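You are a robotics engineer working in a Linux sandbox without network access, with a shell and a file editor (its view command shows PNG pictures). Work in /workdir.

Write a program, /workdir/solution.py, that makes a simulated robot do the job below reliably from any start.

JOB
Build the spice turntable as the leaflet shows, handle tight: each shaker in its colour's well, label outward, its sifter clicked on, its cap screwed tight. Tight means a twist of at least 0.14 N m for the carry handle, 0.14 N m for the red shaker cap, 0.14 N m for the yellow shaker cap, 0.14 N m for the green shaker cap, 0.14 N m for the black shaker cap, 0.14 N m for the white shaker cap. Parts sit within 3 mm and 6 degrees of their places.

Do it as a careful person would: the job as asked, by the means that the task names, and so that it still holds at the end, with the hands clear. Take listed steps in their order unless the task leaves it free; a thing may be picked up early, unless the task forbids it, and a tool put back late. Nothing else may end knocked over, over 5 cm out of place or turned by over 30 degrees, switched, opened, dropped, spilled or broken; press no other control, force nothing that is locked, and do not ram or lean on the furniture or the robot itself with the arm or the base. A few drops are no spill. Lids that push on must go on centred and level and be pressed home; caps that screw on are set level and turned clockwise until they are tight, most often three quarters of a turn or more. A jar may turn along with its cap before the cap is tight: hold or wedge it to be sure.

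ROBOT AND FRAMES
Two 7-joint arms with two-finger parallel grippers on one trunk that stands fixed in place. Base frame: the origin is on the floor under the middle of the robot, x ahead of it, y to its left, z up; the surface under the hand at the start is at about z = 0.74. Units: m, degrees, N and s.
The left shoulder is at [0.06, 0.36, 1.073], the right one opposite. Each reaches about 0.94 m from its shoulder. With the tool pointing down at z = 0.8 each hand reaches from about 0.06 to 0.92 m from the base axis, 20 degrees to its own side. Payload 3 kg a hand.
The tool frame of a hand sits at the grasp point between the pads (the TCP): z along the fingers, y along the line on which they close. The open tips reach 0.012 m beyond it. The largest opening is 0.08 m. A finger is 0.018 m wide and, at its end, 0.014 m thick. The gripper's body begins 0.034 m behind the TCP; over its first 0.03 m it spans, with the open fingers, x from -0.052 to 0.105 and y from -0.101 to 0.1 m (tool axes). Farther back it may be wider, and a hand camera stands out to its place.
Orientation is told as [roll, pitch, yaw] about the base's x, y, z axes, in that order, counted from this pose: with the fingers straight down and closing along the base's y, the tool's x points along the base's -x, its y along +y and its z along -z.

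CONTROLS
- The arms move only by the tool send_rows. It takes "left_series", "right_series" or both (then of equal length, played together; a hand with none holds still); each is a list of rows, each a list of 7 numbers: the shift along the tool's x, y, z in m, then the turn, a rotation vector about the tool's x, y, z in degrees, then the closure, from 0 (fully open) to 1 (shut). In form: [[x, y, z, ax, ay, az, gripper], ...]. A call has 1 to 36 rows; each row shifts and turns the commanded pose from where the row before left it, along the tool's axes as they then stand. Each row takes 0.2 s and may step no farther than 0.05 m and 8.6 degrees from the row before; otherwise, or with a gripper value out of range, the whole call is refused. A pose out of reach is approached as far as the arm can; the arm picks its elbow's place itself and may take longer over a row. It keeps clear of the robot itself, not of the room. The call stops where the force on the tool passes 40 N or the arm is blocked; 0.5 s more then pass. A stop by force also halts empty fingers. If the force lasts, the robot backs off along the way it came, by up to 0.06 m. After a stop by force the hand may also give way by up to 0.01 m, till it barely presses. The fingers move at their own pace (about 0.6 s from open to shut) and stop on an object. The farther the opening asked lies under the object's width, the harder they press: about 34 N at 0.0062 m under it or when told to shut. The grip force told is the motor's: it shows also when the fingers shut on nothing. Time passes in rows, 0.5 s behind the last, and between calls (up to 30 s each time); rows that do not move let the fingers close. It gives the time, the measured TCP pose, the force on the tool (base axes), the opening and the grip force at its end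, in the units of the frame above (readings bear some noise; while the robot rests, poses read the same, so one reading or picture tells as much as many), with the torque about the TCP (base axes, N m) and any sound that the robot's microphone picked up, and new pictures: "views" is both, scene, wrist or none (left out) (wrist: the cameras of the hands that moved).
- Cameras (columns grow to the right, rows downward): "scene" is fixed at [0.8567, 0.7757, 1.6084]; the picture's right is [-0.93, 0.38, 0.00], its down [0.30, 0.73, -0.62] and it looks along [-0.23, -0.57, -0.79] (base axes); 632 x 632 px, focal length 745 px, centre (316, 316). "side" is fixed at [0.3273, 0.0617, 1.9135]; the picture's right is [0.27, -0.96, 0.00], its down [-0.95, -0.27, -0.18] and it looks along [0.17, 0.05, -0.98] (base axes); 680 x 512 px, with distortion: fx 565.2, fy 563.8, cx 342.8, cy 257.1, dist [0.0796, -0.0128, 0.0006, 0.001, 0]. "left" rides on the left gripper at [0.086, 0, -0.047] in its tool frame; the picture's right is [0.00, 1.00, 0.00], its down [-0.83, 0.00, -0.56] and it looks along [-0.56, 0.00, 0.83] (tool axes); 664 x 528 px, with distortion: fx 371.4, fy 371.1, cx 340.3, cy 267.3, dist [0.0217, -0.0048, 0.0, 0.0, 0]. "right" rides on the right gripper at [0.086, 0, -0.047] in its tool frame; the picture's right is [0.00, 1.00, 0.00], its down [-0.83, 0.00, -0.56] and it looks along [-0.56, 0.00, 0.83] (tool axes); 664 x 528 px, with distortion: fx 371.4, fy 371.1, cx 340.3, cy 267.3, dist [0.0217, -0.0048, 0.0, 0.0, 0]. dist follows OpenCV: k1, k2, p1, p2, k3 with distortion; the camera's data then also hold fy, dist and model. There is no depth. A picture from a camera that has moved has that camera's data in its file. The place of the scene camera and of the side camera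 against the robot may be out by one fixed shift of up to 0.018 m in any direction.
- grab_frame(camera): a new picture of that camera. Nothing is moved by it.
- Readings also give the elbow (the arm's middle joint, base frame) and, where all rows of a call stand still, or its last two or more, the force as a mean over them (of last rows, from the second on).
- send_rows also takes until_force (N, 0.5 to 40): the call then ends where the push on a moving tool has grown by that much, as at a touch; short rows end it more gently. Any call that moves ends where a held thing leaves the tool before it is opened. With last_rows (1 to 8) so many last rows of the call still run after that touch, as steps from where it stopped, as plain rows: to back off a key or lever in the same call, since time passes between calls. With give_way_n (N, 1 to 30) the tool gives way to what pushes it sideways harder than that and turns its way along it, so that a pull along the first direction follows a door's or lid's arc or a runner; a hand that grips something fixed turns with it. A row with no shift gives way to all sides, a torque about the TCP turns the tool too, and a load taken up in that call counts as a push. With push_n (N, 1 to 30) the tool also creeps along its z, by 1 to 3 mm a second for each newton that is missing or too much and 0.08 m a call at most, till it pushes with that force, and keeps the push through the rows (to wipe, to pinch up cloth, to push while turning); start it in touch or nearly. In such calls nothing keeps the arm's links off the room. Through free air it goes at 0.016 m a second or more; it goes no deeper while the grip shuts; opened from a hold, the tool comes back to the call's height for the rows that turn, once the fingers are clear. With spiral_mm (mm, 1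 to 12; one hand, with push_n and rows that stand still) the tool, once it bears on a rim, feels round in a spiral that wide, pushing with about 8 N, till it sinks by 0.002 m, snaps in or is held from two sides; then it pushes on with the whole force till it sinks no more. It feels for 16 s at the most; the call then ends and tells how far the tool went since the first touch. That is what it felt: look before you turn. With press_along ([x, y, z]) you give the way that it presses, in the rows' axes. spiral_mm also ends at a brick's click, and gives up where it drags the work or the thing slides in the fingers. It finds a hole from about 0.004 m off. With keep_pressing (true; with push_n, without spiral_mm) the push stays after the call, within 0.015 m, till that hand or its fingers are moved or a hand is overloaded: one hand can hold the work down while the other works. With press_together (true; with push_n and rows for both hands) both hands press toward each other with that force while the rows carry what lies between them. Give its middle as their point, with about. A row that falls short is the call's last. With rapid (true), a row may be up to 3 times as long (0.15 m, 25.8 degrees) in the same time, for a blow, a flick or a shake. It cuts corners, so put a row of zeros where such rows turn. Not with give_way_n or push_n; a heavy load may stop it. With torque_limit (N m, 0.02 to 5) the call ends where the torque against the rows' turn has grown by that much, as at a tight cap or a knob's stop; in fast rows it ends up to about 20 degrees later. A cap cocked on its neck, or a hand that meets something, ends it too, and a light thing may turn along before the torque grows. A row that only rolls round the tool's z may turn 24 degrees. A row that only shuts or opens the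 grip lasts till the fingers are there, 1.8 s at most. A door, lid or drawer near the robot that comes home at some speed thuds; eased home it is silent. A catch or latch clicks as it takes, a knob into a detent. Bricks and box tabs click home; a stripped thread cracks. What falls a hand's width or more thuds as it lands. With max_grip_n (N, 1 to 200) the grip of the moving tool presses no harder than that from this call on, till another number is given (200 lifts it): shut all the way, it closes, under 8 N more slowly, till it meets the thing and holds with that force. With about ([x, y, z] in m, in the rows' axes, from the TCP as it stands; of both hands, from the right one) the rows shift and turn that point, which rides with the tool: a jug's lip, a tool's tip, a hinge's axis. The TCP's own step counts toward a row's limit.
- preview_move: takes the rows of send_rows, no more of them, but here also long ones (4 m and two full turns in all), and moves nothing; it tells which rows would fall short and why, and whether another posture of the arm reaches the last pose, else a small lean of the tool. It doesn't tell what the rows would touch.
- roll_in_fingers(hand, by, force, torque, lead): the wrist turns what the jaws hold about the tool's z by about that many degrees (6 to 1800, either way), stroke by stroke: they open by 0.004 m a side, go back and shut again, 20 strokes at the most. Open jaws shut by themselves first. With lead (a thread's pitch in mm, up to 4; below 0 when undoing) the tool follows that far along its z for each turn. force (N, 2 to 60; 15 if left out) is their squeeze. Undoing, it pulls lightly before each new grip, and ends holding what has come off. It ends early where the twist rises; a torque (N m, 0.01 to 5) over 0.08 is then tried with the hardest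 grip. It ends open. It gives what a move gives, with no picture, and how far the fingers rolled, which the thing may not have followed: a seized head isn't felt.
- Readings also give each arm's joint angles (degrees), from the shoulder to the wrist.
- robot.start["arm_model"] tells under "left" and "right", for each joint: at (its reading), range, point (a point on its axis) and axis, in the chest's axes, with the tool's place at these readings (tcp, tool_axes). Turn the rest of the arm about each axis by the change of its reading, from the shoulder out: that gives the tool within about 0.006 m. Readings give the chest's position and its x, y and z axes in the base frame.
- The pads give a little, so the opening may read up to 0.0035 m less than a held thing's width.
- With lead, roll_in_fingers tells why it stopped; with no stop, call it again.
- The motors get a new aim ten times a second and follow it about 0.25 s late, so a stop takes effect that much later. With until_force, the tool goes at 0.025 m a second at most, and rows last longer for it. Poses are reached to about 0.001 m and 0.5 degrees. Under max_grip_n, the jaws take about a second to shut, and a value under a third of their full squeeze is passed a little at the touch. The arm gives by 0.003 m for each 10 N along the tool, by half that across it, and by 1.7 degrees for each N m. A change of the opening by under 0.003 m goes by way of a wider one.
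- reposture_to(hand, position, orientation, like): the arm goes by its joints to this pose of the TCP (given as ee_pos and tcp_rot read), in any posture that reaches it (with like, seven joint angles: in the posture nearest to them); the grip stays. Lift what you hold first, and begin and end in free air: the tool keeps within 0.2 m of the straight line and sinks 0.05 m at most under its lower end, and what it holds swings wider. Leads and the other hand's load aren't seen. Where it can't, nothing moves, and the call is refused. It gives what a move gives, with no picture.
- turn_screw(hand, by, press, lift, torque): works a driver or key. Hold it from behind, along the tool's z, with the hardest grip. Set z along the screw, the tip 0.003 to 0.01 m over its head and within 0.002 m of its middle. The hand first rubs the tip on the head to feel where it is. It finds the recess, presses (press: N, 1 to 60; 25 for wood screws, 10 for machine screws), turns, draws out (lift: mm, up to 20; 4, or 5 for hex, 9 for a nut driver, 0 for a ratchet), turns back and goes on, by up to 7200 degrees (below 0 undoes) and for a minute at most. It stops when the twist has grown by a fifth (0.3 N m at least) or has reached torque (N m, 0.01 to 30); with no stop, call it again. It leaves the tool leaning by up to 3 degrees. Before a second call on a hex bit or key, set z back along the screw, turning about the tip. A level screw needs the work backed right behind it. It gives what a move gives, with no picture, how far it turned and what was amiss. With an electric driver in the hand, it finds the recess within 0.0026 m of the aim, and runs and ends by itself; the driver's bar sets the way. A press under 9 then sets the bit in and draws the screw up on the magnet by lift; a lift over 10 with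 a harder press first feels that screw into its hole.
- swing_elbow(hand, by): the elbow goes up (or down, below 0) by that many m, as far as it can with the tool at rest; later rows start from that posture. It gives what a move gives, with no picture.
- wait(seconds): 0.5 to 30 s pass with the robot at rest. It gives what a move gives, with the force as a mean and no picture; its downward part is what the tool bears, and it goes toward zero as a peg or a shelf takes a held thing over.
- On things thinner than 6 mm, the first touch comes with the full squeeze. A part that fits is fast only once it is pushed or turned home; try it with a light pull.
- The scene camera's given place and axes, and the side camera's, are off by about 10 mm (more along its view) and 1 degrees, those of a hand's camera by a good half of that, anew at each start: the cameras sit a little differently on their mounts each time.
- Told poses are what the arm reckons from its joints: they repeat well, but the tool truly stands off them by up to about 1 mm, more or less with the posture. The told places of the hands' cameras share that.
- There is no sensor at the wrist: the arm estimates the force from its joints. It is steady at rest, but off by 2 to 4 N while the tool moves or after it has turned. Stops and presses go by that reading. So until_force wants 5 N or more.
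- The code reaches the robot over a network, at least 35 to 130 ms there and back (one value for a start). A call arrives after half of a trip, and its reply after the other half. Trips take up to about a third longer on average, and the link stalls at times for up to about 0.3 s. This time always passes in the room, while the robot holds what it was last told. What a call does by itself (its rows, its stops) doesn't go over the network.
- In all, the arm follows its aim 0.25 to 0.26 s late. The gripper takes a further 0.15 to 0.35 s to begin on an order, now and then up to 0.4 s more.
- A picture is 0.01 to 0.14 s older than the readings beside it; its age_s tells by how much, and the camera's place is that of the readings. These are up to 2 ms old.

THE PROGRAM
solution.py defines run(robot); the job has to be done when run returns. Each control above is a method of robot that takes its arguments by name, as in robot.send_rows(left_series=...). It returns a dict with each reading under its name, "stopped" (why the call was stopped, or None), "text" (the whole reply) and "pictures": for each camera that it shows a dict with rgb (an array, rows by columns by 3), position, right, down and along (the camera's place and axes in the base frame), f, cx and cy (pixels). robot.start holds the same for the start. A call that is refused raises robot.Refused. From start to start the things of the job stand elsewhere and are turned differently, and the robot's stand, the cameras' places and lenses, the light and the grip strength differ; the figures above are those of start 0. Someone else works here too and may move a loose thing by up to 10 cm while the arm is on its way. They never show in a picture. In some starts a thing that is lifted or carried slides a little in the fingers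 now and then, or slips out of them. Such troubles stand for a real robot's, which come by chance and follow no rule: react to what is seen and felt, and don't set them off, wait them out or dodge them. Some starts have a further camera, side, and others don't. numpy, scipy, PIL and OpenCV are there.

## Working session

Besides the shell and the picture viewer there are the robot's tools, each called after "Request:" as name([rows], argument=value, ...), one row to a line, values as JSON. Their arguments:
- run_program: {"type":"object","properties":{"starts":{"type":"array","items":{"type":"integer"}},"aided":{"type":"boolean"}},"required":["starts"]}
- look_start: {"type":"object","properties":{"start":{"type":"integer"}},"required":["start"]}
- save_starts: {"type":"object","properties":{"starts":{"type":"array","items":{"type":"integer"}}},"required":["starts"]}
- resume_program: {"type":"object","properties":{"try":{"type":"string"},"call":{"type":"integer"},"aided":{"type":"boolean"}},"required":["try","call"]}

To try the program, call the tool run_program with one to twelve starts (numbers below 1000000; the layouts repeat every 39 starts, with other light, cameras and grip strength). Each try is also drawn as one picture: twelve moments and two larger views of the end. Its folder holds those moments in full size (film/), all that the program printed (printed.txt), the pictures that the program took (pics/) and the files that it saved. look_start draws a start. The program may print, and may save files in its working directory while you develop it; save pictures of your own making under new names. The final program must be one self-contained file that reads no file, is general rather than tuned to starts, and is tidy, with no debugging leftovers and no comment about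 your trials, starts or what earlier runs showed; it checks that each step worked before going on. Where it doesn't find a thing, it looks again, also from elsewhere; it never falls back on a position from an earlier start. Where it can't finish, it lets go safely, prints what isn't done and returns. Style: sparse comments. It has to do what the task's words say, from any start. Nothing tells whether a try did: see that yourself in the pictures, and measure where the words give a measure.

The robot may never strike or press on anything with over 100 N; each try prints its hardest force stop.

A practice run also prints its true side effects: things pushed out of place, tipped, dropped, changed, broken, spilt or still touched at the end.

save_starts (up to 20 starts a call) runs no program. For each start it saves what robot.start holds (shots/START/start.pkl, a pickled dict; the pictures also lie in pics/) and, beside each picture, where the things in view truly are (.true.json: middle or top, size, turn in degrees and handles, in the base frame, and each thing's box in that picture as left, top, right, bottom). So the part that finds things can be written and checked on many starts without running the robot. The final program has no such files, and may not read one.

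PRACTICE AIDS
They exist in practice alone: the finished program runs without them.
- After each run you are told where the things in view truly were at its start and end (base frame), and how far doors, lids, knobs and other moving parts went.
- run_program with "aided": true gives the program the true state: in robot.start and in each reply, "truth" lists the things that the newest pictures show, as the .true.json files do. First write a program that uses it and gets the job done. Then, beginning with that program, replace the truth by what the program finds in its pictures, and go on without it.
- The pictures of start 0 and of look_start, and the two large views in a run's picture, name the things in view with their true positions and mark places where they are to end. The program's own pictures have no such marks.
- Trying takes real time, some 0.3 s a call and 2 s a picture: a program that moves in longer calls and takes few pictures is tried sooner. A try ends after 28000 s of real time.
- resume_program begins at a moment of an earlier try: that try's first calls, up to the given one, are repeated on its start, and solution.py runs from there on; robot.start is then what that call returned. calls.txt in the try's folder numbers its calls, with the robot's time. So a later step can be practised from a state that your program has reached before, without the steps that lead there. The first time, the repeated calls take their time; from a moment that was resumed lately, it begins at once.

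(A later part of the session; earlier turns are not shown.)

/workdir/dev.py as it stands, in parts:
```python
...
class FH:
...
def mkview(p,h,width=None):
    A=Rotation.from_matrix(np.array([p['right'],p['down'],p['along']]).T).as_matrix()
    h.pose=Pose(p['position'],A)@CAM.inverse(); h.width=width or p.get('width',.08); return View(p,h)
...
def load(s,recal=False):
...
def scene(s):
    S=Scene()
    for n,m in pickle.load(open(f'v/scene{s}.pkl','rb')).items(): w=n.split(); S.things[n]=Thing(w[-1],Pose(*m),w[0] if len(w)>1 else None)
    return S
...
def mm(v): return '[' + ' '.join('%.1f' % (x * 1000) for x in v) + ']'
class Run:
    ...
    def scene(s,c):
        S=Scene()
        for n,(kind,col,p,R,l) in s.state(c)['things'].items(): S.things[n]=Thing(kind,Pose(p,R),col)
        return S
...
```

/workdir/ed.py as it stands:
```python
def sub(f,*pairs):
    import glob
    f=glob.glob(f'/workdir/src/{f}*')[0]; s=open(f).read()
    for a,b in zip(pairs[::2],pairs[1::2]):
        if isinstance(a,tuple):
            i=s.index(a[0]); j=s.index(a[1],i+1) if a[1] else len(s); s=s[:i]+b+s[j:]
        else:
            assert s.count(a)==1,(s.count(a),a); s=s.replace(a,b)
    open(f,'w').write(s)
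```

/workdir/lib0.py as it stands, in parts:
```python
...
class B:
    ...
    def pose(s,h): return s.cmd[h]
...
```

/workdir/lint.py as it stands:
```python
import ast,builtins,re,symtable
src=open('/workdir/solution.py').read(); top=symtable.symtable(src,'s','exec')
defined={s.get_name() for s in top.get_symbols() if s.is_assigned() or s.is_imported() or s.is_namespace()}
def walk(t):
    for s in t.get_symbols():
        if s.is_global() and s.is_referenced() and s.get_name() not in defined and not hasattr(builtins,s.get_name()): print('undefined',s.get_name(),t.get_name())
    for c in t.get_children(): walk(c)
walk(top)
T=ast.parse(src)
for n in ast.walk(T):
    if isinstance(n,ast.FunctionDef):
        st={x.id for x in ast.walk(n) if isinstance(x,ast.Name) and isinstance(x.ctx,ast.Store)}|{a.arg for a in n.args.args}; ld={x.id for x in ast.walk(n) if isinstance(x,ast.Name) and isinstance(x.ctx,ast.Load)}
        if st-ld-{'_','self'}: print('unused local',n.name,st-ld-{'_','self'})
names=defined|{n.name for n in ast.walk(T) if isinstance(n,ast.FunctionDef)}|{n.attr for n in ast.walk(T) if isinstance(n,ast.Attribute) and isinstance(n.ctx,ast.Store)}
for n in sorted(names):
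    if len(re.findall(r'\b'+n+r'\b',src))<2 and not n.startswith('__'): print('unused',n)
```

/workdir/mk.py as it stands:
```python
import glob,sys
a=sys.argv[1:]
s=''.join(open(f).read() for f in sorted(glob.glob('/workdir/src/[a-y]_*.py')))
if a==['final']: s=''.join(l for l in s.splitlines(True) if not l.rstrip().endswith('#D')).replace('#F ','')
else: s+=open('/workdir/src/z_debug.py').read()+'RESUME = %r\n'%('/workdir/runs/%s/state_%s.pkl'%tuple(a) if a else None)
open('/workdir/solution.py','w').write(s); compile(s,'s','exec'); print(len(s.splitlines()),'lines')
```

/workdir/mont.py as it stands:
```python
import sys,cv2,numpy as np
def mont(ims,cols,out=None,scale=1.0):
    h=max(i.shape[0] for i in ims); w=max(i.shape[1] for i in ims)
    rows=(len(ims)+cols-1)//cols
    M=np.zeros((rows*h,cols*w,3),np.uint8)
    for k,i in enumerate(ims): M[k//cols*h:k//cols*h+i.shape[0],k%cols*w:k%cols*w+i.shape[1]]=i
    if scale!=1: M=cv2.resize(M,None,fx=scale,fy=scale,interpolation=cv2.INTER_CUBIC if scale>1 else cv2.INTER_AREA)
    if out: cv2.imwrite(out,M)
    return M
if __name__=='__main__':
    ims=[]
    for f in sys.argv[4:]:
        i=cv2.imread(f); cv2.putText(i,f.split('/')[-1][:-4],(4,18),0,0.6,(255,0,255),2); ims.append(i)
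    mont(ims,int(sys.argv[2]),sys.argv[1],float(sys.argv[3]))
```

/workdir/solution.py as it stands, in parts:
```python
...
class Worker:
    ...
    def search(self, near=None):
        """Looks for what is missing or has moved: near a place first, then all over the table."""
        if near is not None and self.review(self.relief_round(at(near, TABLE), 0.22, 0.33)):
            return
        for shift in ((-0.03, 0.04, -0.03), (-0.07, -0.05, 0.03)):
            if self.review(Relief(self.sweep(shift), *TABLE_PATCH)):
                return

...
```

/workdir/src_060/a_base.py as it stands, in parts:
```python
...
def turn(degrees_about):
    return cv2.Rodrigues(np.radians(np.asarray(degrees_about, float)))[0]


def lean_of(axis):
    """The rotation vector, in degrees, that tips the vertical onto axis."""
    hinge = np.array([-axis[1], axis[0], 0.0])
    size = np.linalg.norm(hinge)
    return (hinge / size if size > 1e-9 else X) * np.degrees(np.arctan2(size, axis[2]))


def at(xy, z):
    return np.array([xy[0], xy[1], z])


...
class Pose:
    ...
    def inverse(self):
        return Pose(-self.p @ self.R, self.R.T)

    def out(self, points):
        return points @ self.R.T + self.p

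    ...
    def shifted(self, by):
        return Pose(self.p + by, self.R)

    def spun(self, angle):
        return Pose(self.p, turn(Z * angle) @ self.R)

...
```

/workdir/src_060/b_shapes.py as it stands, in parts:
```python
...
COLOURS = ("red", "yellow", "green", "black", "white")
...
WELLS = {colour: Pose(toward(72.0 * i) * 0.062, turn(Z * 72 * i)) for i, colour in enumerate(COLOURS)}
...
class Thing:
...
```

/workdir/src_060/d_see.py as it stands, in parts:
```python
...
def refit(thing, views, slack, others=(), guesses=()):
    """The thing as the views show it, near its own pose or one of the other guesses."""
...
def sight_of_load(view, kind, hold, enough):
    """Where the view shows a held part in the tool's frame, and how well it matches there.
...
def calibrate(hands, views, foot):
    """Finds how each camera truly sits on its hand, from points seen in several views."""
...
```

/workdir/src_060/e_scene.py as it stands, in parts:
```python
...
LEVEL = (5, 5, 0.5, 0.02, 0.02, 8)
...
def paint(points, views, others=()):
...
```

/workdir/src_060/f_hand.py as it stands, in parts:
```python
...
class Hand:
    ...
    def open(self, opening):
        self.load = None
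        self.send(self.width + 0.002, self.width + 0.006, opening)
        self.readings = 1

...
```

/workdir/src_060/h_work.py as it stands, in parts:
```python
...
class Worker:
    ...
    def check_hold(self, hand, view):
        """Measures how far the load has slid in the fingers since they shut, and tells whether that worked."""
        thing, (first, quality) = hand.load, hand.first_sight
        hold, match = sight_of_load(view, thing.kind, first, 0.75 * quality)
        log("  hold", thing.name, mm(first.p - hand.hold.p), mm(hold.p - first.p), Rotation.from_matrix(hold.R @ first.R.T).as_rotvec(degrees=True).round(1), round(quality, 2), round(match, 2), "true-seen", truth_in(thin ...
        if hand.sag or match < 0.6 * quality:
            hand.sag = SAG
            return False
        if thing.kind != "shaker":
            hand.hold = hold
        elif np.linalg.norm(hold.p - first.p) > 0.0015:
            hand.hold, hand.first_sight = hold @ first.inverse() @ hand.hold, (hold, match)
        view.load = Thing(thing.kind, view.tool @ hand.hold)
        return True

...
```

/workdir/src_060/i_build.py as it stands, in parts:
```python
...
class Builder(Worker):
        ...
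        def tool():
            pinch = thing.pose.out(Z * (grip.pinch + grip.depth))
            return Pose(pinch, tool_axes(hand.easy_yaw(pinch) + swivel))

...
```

View /workdir/v/h1003.png

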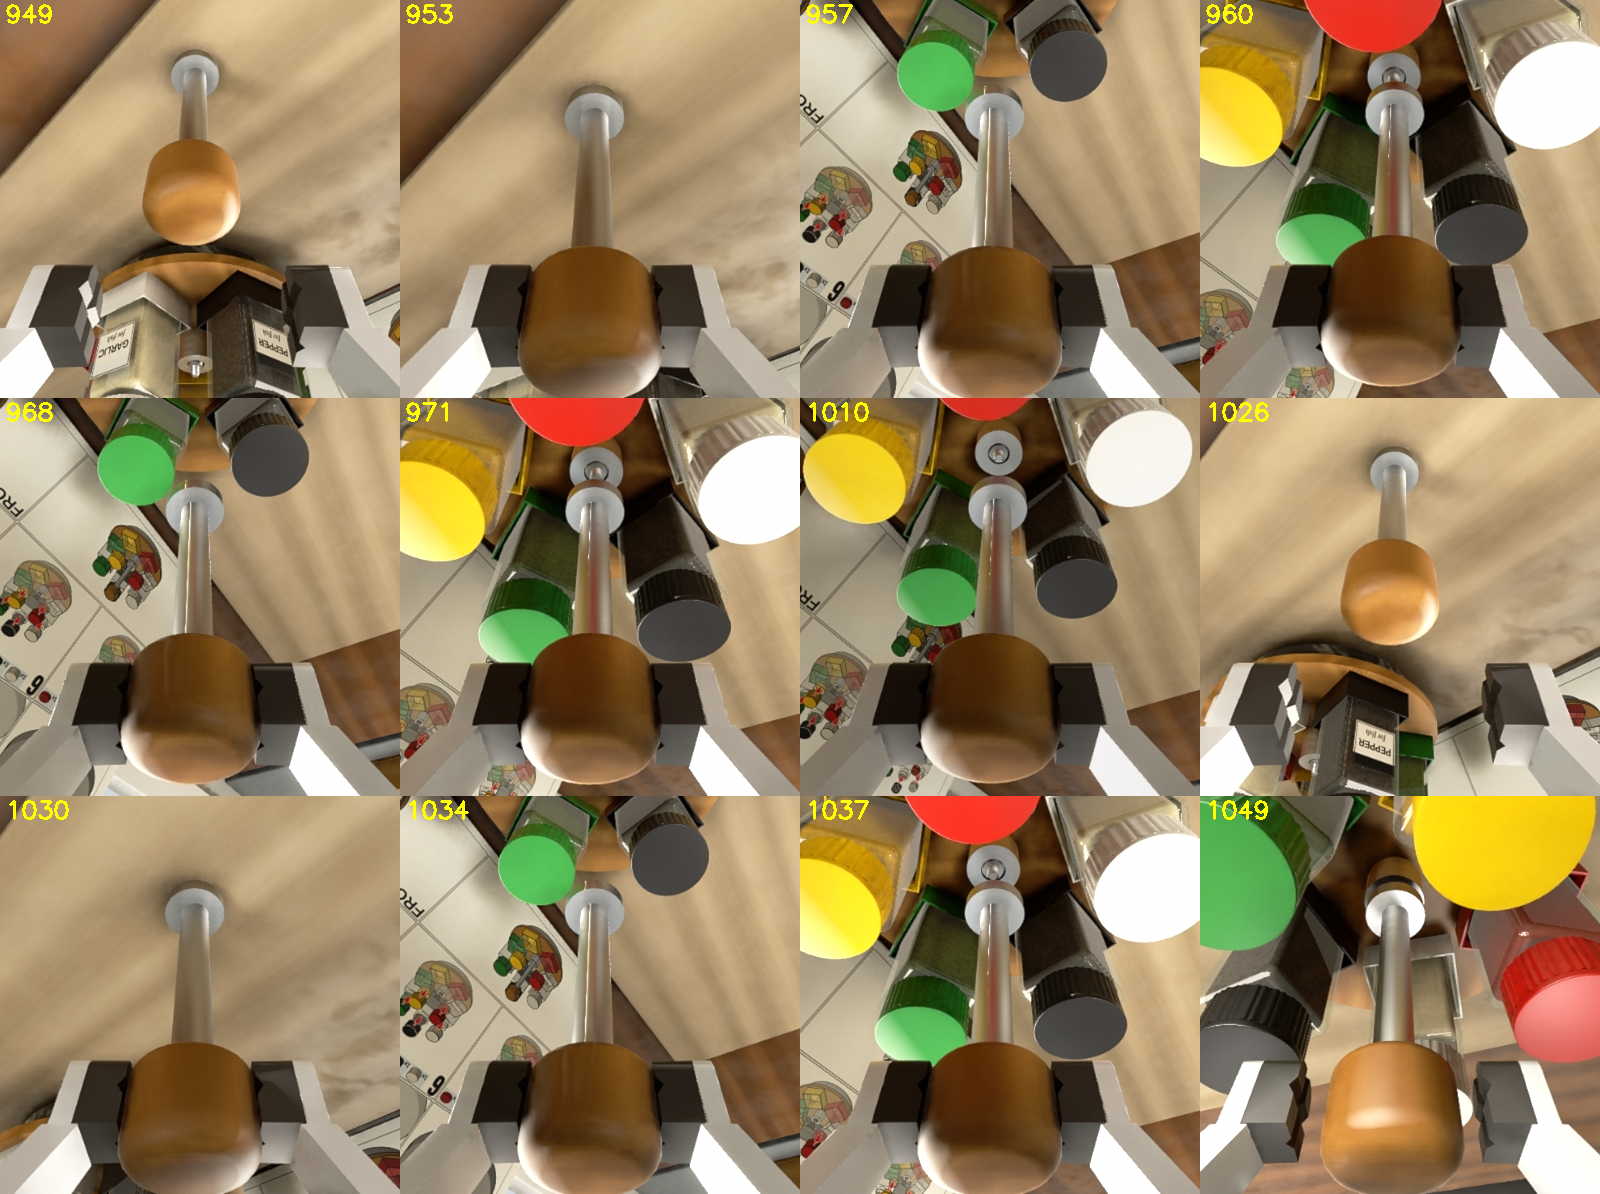

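```bash
cd /workdir; for f in runs/05[267]_start*/log.txt; do echo -n "$(basename $(dirname $f)) "; tac $f | sed '/pick handle/q' | tac | grep -E "hold handle|  down|pull|base deck" | head -5 | sed -E 's/^[0-9]+ [0-9]+ +//; s/true-seen//' | tr '\n' '|' | cut -c1-260; echo; done | grep "hold handle"; sed -n '/^class View/,/def project/p;/^def calibrate/,$p' src/d_see.py
```

```text
052_start78 hold handle [0.0 0.2 0.4] [-0.7 -1.0 -0.2] [ 0.  -0.3 -0. ] 0.24 0.71  None |base deck [0.8 0.1 -0.0] -0.6 0.64 2|down 1.7 [-0.2 -0.5 1.7]|pull [-1.2 -1.2 -9.4] 0.0|base deck [0.1 0.1 -0.1] -0.4 0.64 3|
052_start79 hold handle [-0.1 -0.1 -0.0] [-0.3 0.3 0.1] [ 0.  -0.1  0. ] 0.83 0.85  None |
052_start81 hold handle [0.2 -0.1 0.2] [-0.2 0.6 -0.1] [-0.  0.  0.] 0.75 0.79  None |base deck [-0.2 0.4 -0.0] -0.3 0.54 2|down 1.4 [0.4 0.0 1.4]|pull [ 5.  -1.7 -7.1] 0.0|base deck [0.1 0.0 0.0] -0.6 0.56 3|
052_start82 hold handle [0.2 0.0 0.0] [0.4 -0.6 0.3] [ 0.   0.2 -0. ] 0.78 0.79  None |base deck [-0.0 0.6 -0.0] -0.4 0.59 2|down 1.2 [-0.5 0.6 1.2]|pull [-3.   4.3 -9.4] 0.0|base deck [-0.1 -0.1 0.0] -0.9 0.64 3|
052_start83 hold handle [0.2 -0.0 0.1] [-0.1 -0.7 0.2] [ 0.  -0.2 -0. ] 0.78 0.77  None |base deck [0.3 0.3 -0.0] -0.6 0.53 2|down 1.4 [-0.1 -0.4 1.4]|pull [ 0.5 -1.3 -5.4] 0.0|base deck [-0.0 -0.0 -0.0] -0.7 0.62 3|
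052_start84 hold handle [0.2 -0.4 -0.2] [1.2 -0.6 0.2] [ 0.   0.8 -0. ] 0.71 0.55  None |base deck [0.8 1.0 -0.0] -2.5 0.58 2|down 4.9 [0.1 -0.0 4.9]|hold handle [-1.2 0.6 -0.2] [2.5 -0.5 3.1] [ 0.1  0.9 -0.6] 0.71 0.76  None SLID|base deck [-0.0 -0.0 -0.1] -0.1 0.58 2|
052_start85 hold handle [-0.3 -0.2 0.1] [-1.2 0.2 -0.5] [-0.  -0.5 -0. ] 0.83 0.76  None |base deck [0.5 0.1 0.0] 0.0 0.71 2|down 2.4 [-0.3 -1.5 2.4]|pull [ -3.4  -2.6 -11.9] 0.1|base deck [0.1 0.0 -0.0] -5.0 0.59 3|
052_start88 hold handle [0.0 -0.3 -0.1] [0.8 0.9 0.3] [-0.   0.1 -0. ] 0.78 0.72  None |base deck [-0.4 1.2 -0.1] -0.7 0.67 2|down 1.3 [0.4 0.1 1.3]|pull [  1.2  -0.9 -12. ] 0.0|base deck [0.2 0.1 0.1] -0.5 0.66 3|
056_start79 hold handle [-0.1 -0.3 0.3] [-0.6 0.1 -0.6] [0. 0. 0.] 0.83 0.82  None |base deck [-0.0 -0.1 0.1] 0.0 0.74 2|down 1.8 [-0.3 -0.9 1.8]|pull [-1.4  2.2 -3.6] 0.0|base deck [0.1 0.1 -0.0] -0.3 0.63 3|
056_start86 hold handle [0.4 -0.1 -0.0] [-0.2 0.7 -0.2] [-0.  -0.1  0. ] 0.8 0.73  None |base deck [0.0 0.5 -0.1] 0.4 0.63 2|down 1.7 [-0.4 -0.5 1.7]|pull [ 5.6  4.8 -3.1] 0.1|base deck [0.2 0.0 -0.1] -0.6 0.57 3|
056_start87 hold handle [0.1 -0.3 0.0] [-0.5 -0.3 -0.3] [ 0.  -0.1  0. ] 0.72 0.69  None |base deck [0.9 0.5 -0.1] 0.1 0.71 2|down 1.8 [0.2 -1.1 1.8]|pull [-8.6 -1.  -5.5] 0.0|base deck [0.1 0.0 -0.1] -0.4 0.62 3|
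056_start89 hold handle [0.0 -0.6 -0.3] [0.7 0.3 0.6] [0.  0.1 0. ] 0.73 0.71  None |base deck [-0.5 0.5 -0.1] -0.0 0.66 2|down 1.4 [0.2 -0.5 1.5]|pull [  4.9  -6.6 -10.9] 0.0|base deck [-0.0 -0.2 0.1] -0.5 0.59 3|
056_start90 hold handle [0.1 0.1 -0.0] [-0.5 -0.8 -0.3] [ 0.  -0.2  0. ] 0.77 0.7  None |base deck [0.3 0.8 -0.1] -0.1 0.61 2|down 1.9 [-0.4 -1.1 1.9]|pull [ 2.4 -2.9 -9. ] 0.0|base deck [0.1 0.0 -0.0] -0.4 0.52 3|
056_start91 hold handle [-0.2 -0.0 -0.2] [0.1 0.9 0.1] [-0.  -0.1 -0. ] 0.75 0.77  None |base deck [-0.4 1.0 -0.1] -0.7 0.64 2|down 1.7 [-0.3 -0.5 1.7]|pull [ 4.9 -7.9 -7.9] 0.2|base deck [0.0 -0.1 -0.0] -0.7 0.57 3|
056_start92 hold handle [-0.1 -0.1 -0.3] [-0.0 0.6 -0.2] [-0.  0.  0.] 0.71 0.76  None |base deck [0.4 -0.3 -0.0] 0.8 0.68 2|down 1.7 [-0.4 0.5 1.7]|pull [-3.  -1.3 -3.2] 0.0|base deck [-0.0 0.0 0.0] -0.6 0.63 3|
056_start93 hold handle [0.1 -0.6 -0.0] [0.4 0.4 0.1] [ 0.   0.1 -0. ] 0.85 0.81  None |base deck [-0.5 0.9 -0.0] -0.4 0.65 2|down 1.9 [0.4 -0.2 1.9]|pull [10.2  6.8 -9.8] 0.1|base deck [-0.0 0.0 0.0] -0.2 0.66 3|
056_start94 hold handle [0.2 -0.6 -0.1] [0.7 0.1 0.3] [0.  0.1 0. ] 0.79 0.77  None |base deck [0.7 0.2 -0.0] -0.7 0.6 2|down 1.3 [-0.5 -0.5 1.3]|pull [  0.   -0.3 -10. ] 0.0|base deck [-0.1 -0.1 0.0] -0.2 0.63 3|
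057_start29 hold handle [0.1 0.2 0.0] [-0.4 -0.8 -0.4] [ 0.  0. -0.] 0.78 0.81  None |base deck [-0.4 0.8 -0.0] -0.8 0.62 2|down 1.9 [0.3 -1.2 1.9]|pull [ 1.2 -2.5 -2.5] 0.0|base deck [-0.1 0.0 -0.0] -0.4 0.6 3|
057_start30 hold handle [0.1 -0.0 -0.1] [-0.5 -0.0 -0.1] [ 0.  -0.2 -0. ] 0.73 0.75  None |base deck [-0.1 0.2 -0.0] -0.3 0.61 2|down 2.2 [-0.1 -1.1 2.2]|pull [ 0.6 -4.1 -6. ] 0.1|base deck [-0.0 0.1 0.0] -1.0 0.55 3|
057_start31 hold handle [0.2 0.0 -0.0] [-0.3 0.9 -0.2] [-0. -0.  0.] 0.76 0.69  None |base deck [-0.2 0.4 -0.0] -0.4 0.63 2|down 1.9 [-0.6 -0.7 1.9]|pull [ 1.  -1.6 -6.8] 0.2|base deck [0.2 0.1 -0.0] -0.3 0.57 3|
057_start32 hold handle [0.1 -0.3 -0.1] [-0.9 -0.2 -0.5] [ 0.  -0.3  0. ] 0.71 0.72  None |base deck [-0.3 0.6 -0.0] -0.3 0.71 2|down 2.0 [0.5 -1.5 2.0]|pull [ 3.1 -4.1 -9.6] 0.0|base deck [0.0 0.1 -0.1] -0.0 0.63 3|
057_start33 hold handle [0.0 0.4 -0.1] [-0.6 -0.5 -0.4] [ 0.  -0.2  0. ] 0.78 0.84  None |base deck [-0.9 1.3 -0.0] -2.5 0.68 2|down 2.6 [-0.1 -0.8 2.6]|pull [-7.7 -2.6 -4.4] 0.0|base deck [0.1 -0.0 -0.0] -0.3 0.64 3|
057_start35 hold handle [-0.1 0.0 -0.1] [0.2 -0.2 0.2] [ 0. -0.  0.] 0.79 0.84  None |down 1.7 [0.4 0.2 1.8]|down 1.3 [0.0 0.1 1.3]|base deck [0.0 0.1 0.2] 0.1 0.67 3|base deck [0.1 0.0 0.6] -0.0 0.74 2|
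057_start36 hold handle [-0.2 0.6 -0.1] [-0.4 -0.9 -0.3] [ 0.  -0.2  0. ] 0.85 0.78  None |base deck [0.8 0.3 -0.0] 0.1 0.63 2|down 2.2 [-0.4 -1.1 2.2]|pull [ 0.8 -2.9 -6.4] 0.1|base deck [0.1 0.1 -0.1] -1.2 0.62 3|
057_start38 hold handle [0.2 -0.5 0.1] [-0.1 0.3 -0.2] [ 0.  0. -0.] 0.83 0.81  None |base deck [-0.2 0.6 0.0] -0.2 0.67 2|down 1.8 [-0.1 -1.2 1.8]|pull [  1.   -6.2 -11.9] 0.1|base deck [-0.1 0.0 0.0] -0.3 0.6 3|
class View:
    """A picture of a hand camera, freed of distortion."""

    def __init__(self, picture, hand):
        self.focal = np.array([picture["f"], picture.get("fy", picture["f"])])
        self.centre = np.array([picture["cx"], picture["cy"]])
        self.K = np.vstack([np.c_[np.diag(self.focal), self.centre], Z])
        rgb = cv2.undistort(picture["rgb"], self.K, np.array(picture.get("dist", [0] * 5), float))
        self.grey = cv2.cvtColor(rgb, cv2.COLOR_RGB2GRAY)
        self.tone = cv2.GaussianBlur((rgb.astype(np.uint16) + 25) * 128, (7, 7), 0.7)
        axes = np.array([picture["right"], picture["down"], picture["along"]]).T
        self.told = Pose(picture["position"], Rotation.from_matrix(axes).as_matrix())
        self.hand, self.tool, self.fingers = hand, hand.pose, fingers(round(hand.width, 3))
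        self.load = hand.load and Thing(hand.load.kind, hand.pose @ hand.hold)

    @property
    def camera(self):
        return self.told @ self.hand.mount

    @property
    def finger_row(self):
        return int(self.project(self.tool.out(np.array([[0.012, 0, 0.015]])))[0, 1])

    def project(self, points):
def calibrate(hands, views, foot):
    """Finds how each camera truly sits on its hand, from points seen in several views."""
    sift, matcher, marks, pairs = cv2.SIFT_create(1500, contrastThreshold=0.02), cv2.BFMatcher(), [], []
    top = foot.pose.out(Z * 0.018)
    for view in views:
        spots, codes = sift.detectAndCompute(view.grey[:view.finger_row - 25], None)
        if len(spots) > 10:
            marks.append((view, view.rays(np.array([spot.pt for spot in spots]) - 0.25), codes))
    for (a, rays_a, codes_a), (b, rays_b, codes_b) in combinations(marks, 2):
        same = np.array([(best.queryIdx, best.trainIdx) for best, second in matcher.knnMatch(codes_a, codes_b, 2)
                         if best.distance < 0.7 * second.distance])
        if len(same) > 8 and np.linalg.norm(a.told.p - b.told.p) > 0.03:
            rolled = np.linalg.norm(a.tool.p - b.tool.p) < 0.005
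            same = same[::len(same) // (400 if rolled else 30) + 1]
            rays_a, rays_b = rays_a[same[:, 0]], rays_b[same[:, 1]]
            on_foot = np.linalg.norm(a.meet(rays_a, top[2]) - top, axis=1) < 0.065
            pairs.append((a, b, rays_a, rays_b, on_foot))

    def misses(offsets, height=None):
        height = height or top[2] + offsets[-1] * 0.01
        for hand, offset in zip(hands, offsets[:-1].reshape(-1, 6)):
            hand.mount = Pose(offset[:3] * 0.01, turn(offset[3:]))
        found = [offsets]
        for a, b, rays_a, rays_b, on_foot in pairs:
            between = a.camera.inverse() @ b.camera
            essential = np.cross(between.p, between.R.T).T
            lines_a, lines_b = rays_b @ essential.T, rays_a @ essential
            scale = np.sqrt((lines_a[:, :2] ** 2 + lines_b[:, :2] ** 2).sum(1))
            found.append((a.focal[0] * (rays_a * lines_a).sum(1) / scale)[~on_foot])
            found.append(700 * (a.meet(rays_a, height) - b.meet(rays_b, height))[on_foot, :2].ravel())
        return np.concatenate(found)

    offsets = np.zeros(6 * len(hands) + 1)
    for pixels in (6.0, 1.5):
        offsets = least_squares(misses, offsets, loss="cauchy", f_scale=pixels, xtol=1e-3).x
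    height = min((TABLE + 0.018, BOARD + 0.018), key=lambda z: abs(top[2] + offsets[-1] * 0.01 - z))
    log("foot top", top[2] + offsets[-1] * 0.01, offsets.round(2))  #D
    offsets = least_squares(misses, offsets, loss="cauchy", f_scale=0.7, xtol=1e-3, args=(height,)).x
    return int((np.abs(misses(offsets, height)) < 1).sum())


class Relief:
    """The edges that several views agree on, in level layers over a patch of the table."""

    CELL, RISE = 0.002, 0.004

    def __init__(self, views, low, high):
        self.views, self.low, self.layers = views, np.array(low), {}
        self.size = tuple(int(n) for n in np.subtract(high, low) / self.CELL)
        x, y = (self.low[i] + self.CELL * np.arange(self.size[i], dtype=np.float32) for i in (0, 1))
        self.weights = []
        for view in views:
            eye = view.camera.p
            slant = np.hypot(x - eye[0], y[:, None] - eye[1]) / (eye[2] - TABLE)
            self.weights.append(np.clip(2.2 - 1.7 * slant, 0, 1).astype(np.float16))

    def layer(self, level):
        """Edge directions as complex numbers with doubled angles."""
        if level not in self.layers:
            total, count = np.zeros(self.size[::-1], np.complex64), 0.3
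            for view, weight in zip(self.views, self.weights):
                tone, weight = np.log(view.tone[:view.finger_row], dtype=np.float32), weight.astype(np.float32)
                corner = at(self.low, TABLE + level * self.RISE) - view.camera.p
                warp = view.K @ view.camera.R.T @ np.c_[X * self.CELL, Y * self.CELL, corner]
                flat = cv2.warpPerspective(tone, warp, self.size, borderValue=(np.nan,) * 3,
                                           flags=cv2.WARP_INVERSE_MAP | cv2.INTER_LINEAR)
                dx, dy = cv2.Sobel(flat, -1, 1, 0), cv2.Sobel(flat, -1, 0, 1)
                xx, yy, xy = (cv2.transform(both, np.ones((1, 3))) for both in (dx * dx, dy * dy, dx * dy))
                grain = (xx - yy + 2j * xy) * (weight / (xx + yy + 0.6))
                seen = np.isfinite(xx + yy)
                total, count = total + np.where(seen, grain, 0), count + seen * weight
            self.layers[level] = total / count
        return self.layers[level]

    def match(self, shape, pose):
        """How well the shape, seen from above and shifted to each cell, lies on edges."""
        points, along = shape.outline(pose.into(Z * 100))
        points, along = pose.out(points), along @ pose.R.T
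        cells = np.round((points - Z * TABLE) / (self.CELL, self.CELL, self.RISE)).astype(int)
        skip = len(cells) // 70 + 1
        total = np.zeros(self.size[::-1], np.float32)
        for (i, j, level), run in zip(cells[::skip], along[::skip]):
            into, out_of = (tuple(slice(max(k, 0), min(k, 0) or None) for k in shift) for shift in ((-j, -i), (j, i)))
            total[into] -= (self.layer(level)[out_of] * np.complex64(complex(run[0], -run[1]) ** 2)).real
        return total / len(cells[::skip])

    def candidates(self, kind, stances, count):
        best, which = np.zeros(self.size[::-1], np.float32), np.zeros(self.size[::-1], int)
        for index, pose in enumerate(stances):
            score = self.match(SHAPES[kind], pose)
            which[score > best] = index
            best = np.maximum(best, score)
        peaks = np.argwhere((best == cv2.dilate(best, np.ones((9, 9)))) & (best > 0.1))
        for j, i in sorted(peaks, key=lambda peak: -best[tuple(peak)])[:count]:
            yield Thing(kind, stances[which[j, i]].shifted(at(self.low + np.multiply((i, j), self.CELL), 0)))
```

```bash
cd /workdir; cat > t30.py <<'E'
from dev import *
def load_run(s):
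    d=f'runs/{s}/pics/'; H={n:FH(n) for n in('left','right')}
    fs=sorted((f for f in glob.glob(d+'*.png') if f.endswith(('left.png','right.png'))),key=lambda f:int(os.path.basename(f).split('_')[0]))
    fs=[f for f in fs if int(os.path.basename(f).split('_')[0])>0]
    def view(f,w=.08):
        if isinstance(f,int): f=glob.glob(d+'%03d_*.png'%f)[0]
        p=json.load(open(f[:-3]+'json')); p['rgb']=cv2.imread(f)[...,::-1].copy(); return mkview(p,H[f.split('_')[-1][:-4]],w)
    return H,fs,view
if __name__=='__main__':
    H,fs,view=load_run('060_start1003'); V=[view(f) for f in fs[:30]]
    print(calibrate(list(H.values()),V,Thing('foot',Pose((.681,.15,.752)))),mm(H['left'].mount.p))
    deck=Thing('deck',Pose((.68,.152,.779),turn(Z*(-26-90))))
    for pre,first,seq in (((946,949),953,((957,960),(968,971))),((1023,1026),1030,((1034,1037),))):
        v=view(first,.031); g=Thing('handle',Pose(at(v.tool.p,.752))); g=refit(g,[view(p,.048) for p in pre],(3,3,.1,.01,.01,3)); hold=v.tool.inverse()@g.pose; hold=hold.shifted(-Y*hold.out(Z*.099)[1])
        f,q=sight_of_load(v,'handle',hold,.65); print('hold',mm(hold.p),'first',mm(f.p),q)
        for a,b in seq:
            va,vb=view(a,.031),view(b,.031); h,m=sight_of_load(vb,'handle',f,.75*q)
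            for x in (va,vb): x.load=Thing('handle',x.tool@h)
            sh=[Thing(k,deck.pose@Pose(Z*.007)@WELLS[c]@Pose(Z*z),c) for c in COLOURS for k,z in (('shaker',0),('cap',.069))]
            dk=refit(deck,[va,vb],(3,3,.1,.01,.01,3),sh,[deck.pose.spun(t) for t in range(-30,31,3)])
            print('  now',mm(h.p),lean_of(-h.axis).round(1),round(m,2),'deck',mm(dk.pose.p),round(dk.pose.yaw,1),round(dk.match,2),'aim',mm((dk.pose.p-vb.tool.R@h.p)[:2]),'tool lean',lean_of(-vb.tool.axis).round(2))
    print('no views',refit(deck,[],LEVEL).match, paint(np.zeros((3,3)),[]))
E
python3 t30.py
```

```text
11970 [2.8 -0.7 0.2]
hold [0.5 0.1 101.7] first [0.4 -0.0 101.6] 0.7691112946529138
  now [1.8 -0.2 101.8] [-0.   1.2  0. ] 0.65 deck [681.0 151.6 778.9] -116.0 0.67 aim [681.8 153.0] tool lean [0.15 0.03 0.  ]
  now [1.8 -0.1 101.8] [-0.   1.2  0. ] 0.64 deck [681.1 151.9 779.0] -116.0 0.67 aim [681.2 152.6] tool lean [ 0.5  -0.42  0.  ]
hold [0.4 0.0 101.8] first [0.6 -0.1 101.6] 0.8219561948560621
  now [0.7 -0.2 101.7] [0.  0.5 0. ] 0.8 deck [681.1 151.6 779.0] -116.0 0.66 aim [680.8 151.3] tool lean [ 0.55 -0.23  0.  ]
no views 0.0 [0. 0. 0.]
```

```bash
cd /workdir; python3 - <<'E'
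from ed import sub
sub('h_', '''        del self.scene.things[thing.name]
        self.search(thing.middle)''', '''        self.scene.things.pop(thing.name, None)
        self.search(thing.middle)''')
sub('i_', '''                del self.scene.things[hand.load.name]
''', '''                self.scene.things.pop(hand.load.name, None)
''', '''    except Trouble as trouble:
        print("Stopped:", trouble)''', '''    except Exception as trouble:  # whatever ends the work, the hands still have to let go
        print("Stopped:", trouble)''')
sub('f_', '''        self.held_width, self.sag, self.snapped = self.width, 0.0, False
''', '''        self.held_width, self.sag, self.snapped = self.width, 0.0, False
        self.first_sight = self.hold, 0.7
''')
E
python3 mk.py final; awk 'length>120' solution.py; python3 lint.py; diff solution_060.py solution.py
```

```text
1907 lines
954a955
>         self.first_sight = self.hold, 0.7
1330c1331
<         del self.scene.things[thing.name]
---
>         self.scene.things.pop(thing.name, None)
1849c1850
<                 del self.scene.things[hand.load.name]
---
>                 self.scene.things.pop(hand.load.name, None)
1899c1900
<     except Trouble as trouble:
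---
>     except Exception as trouble:  # whatever ends the work, the hands still have to let go
```

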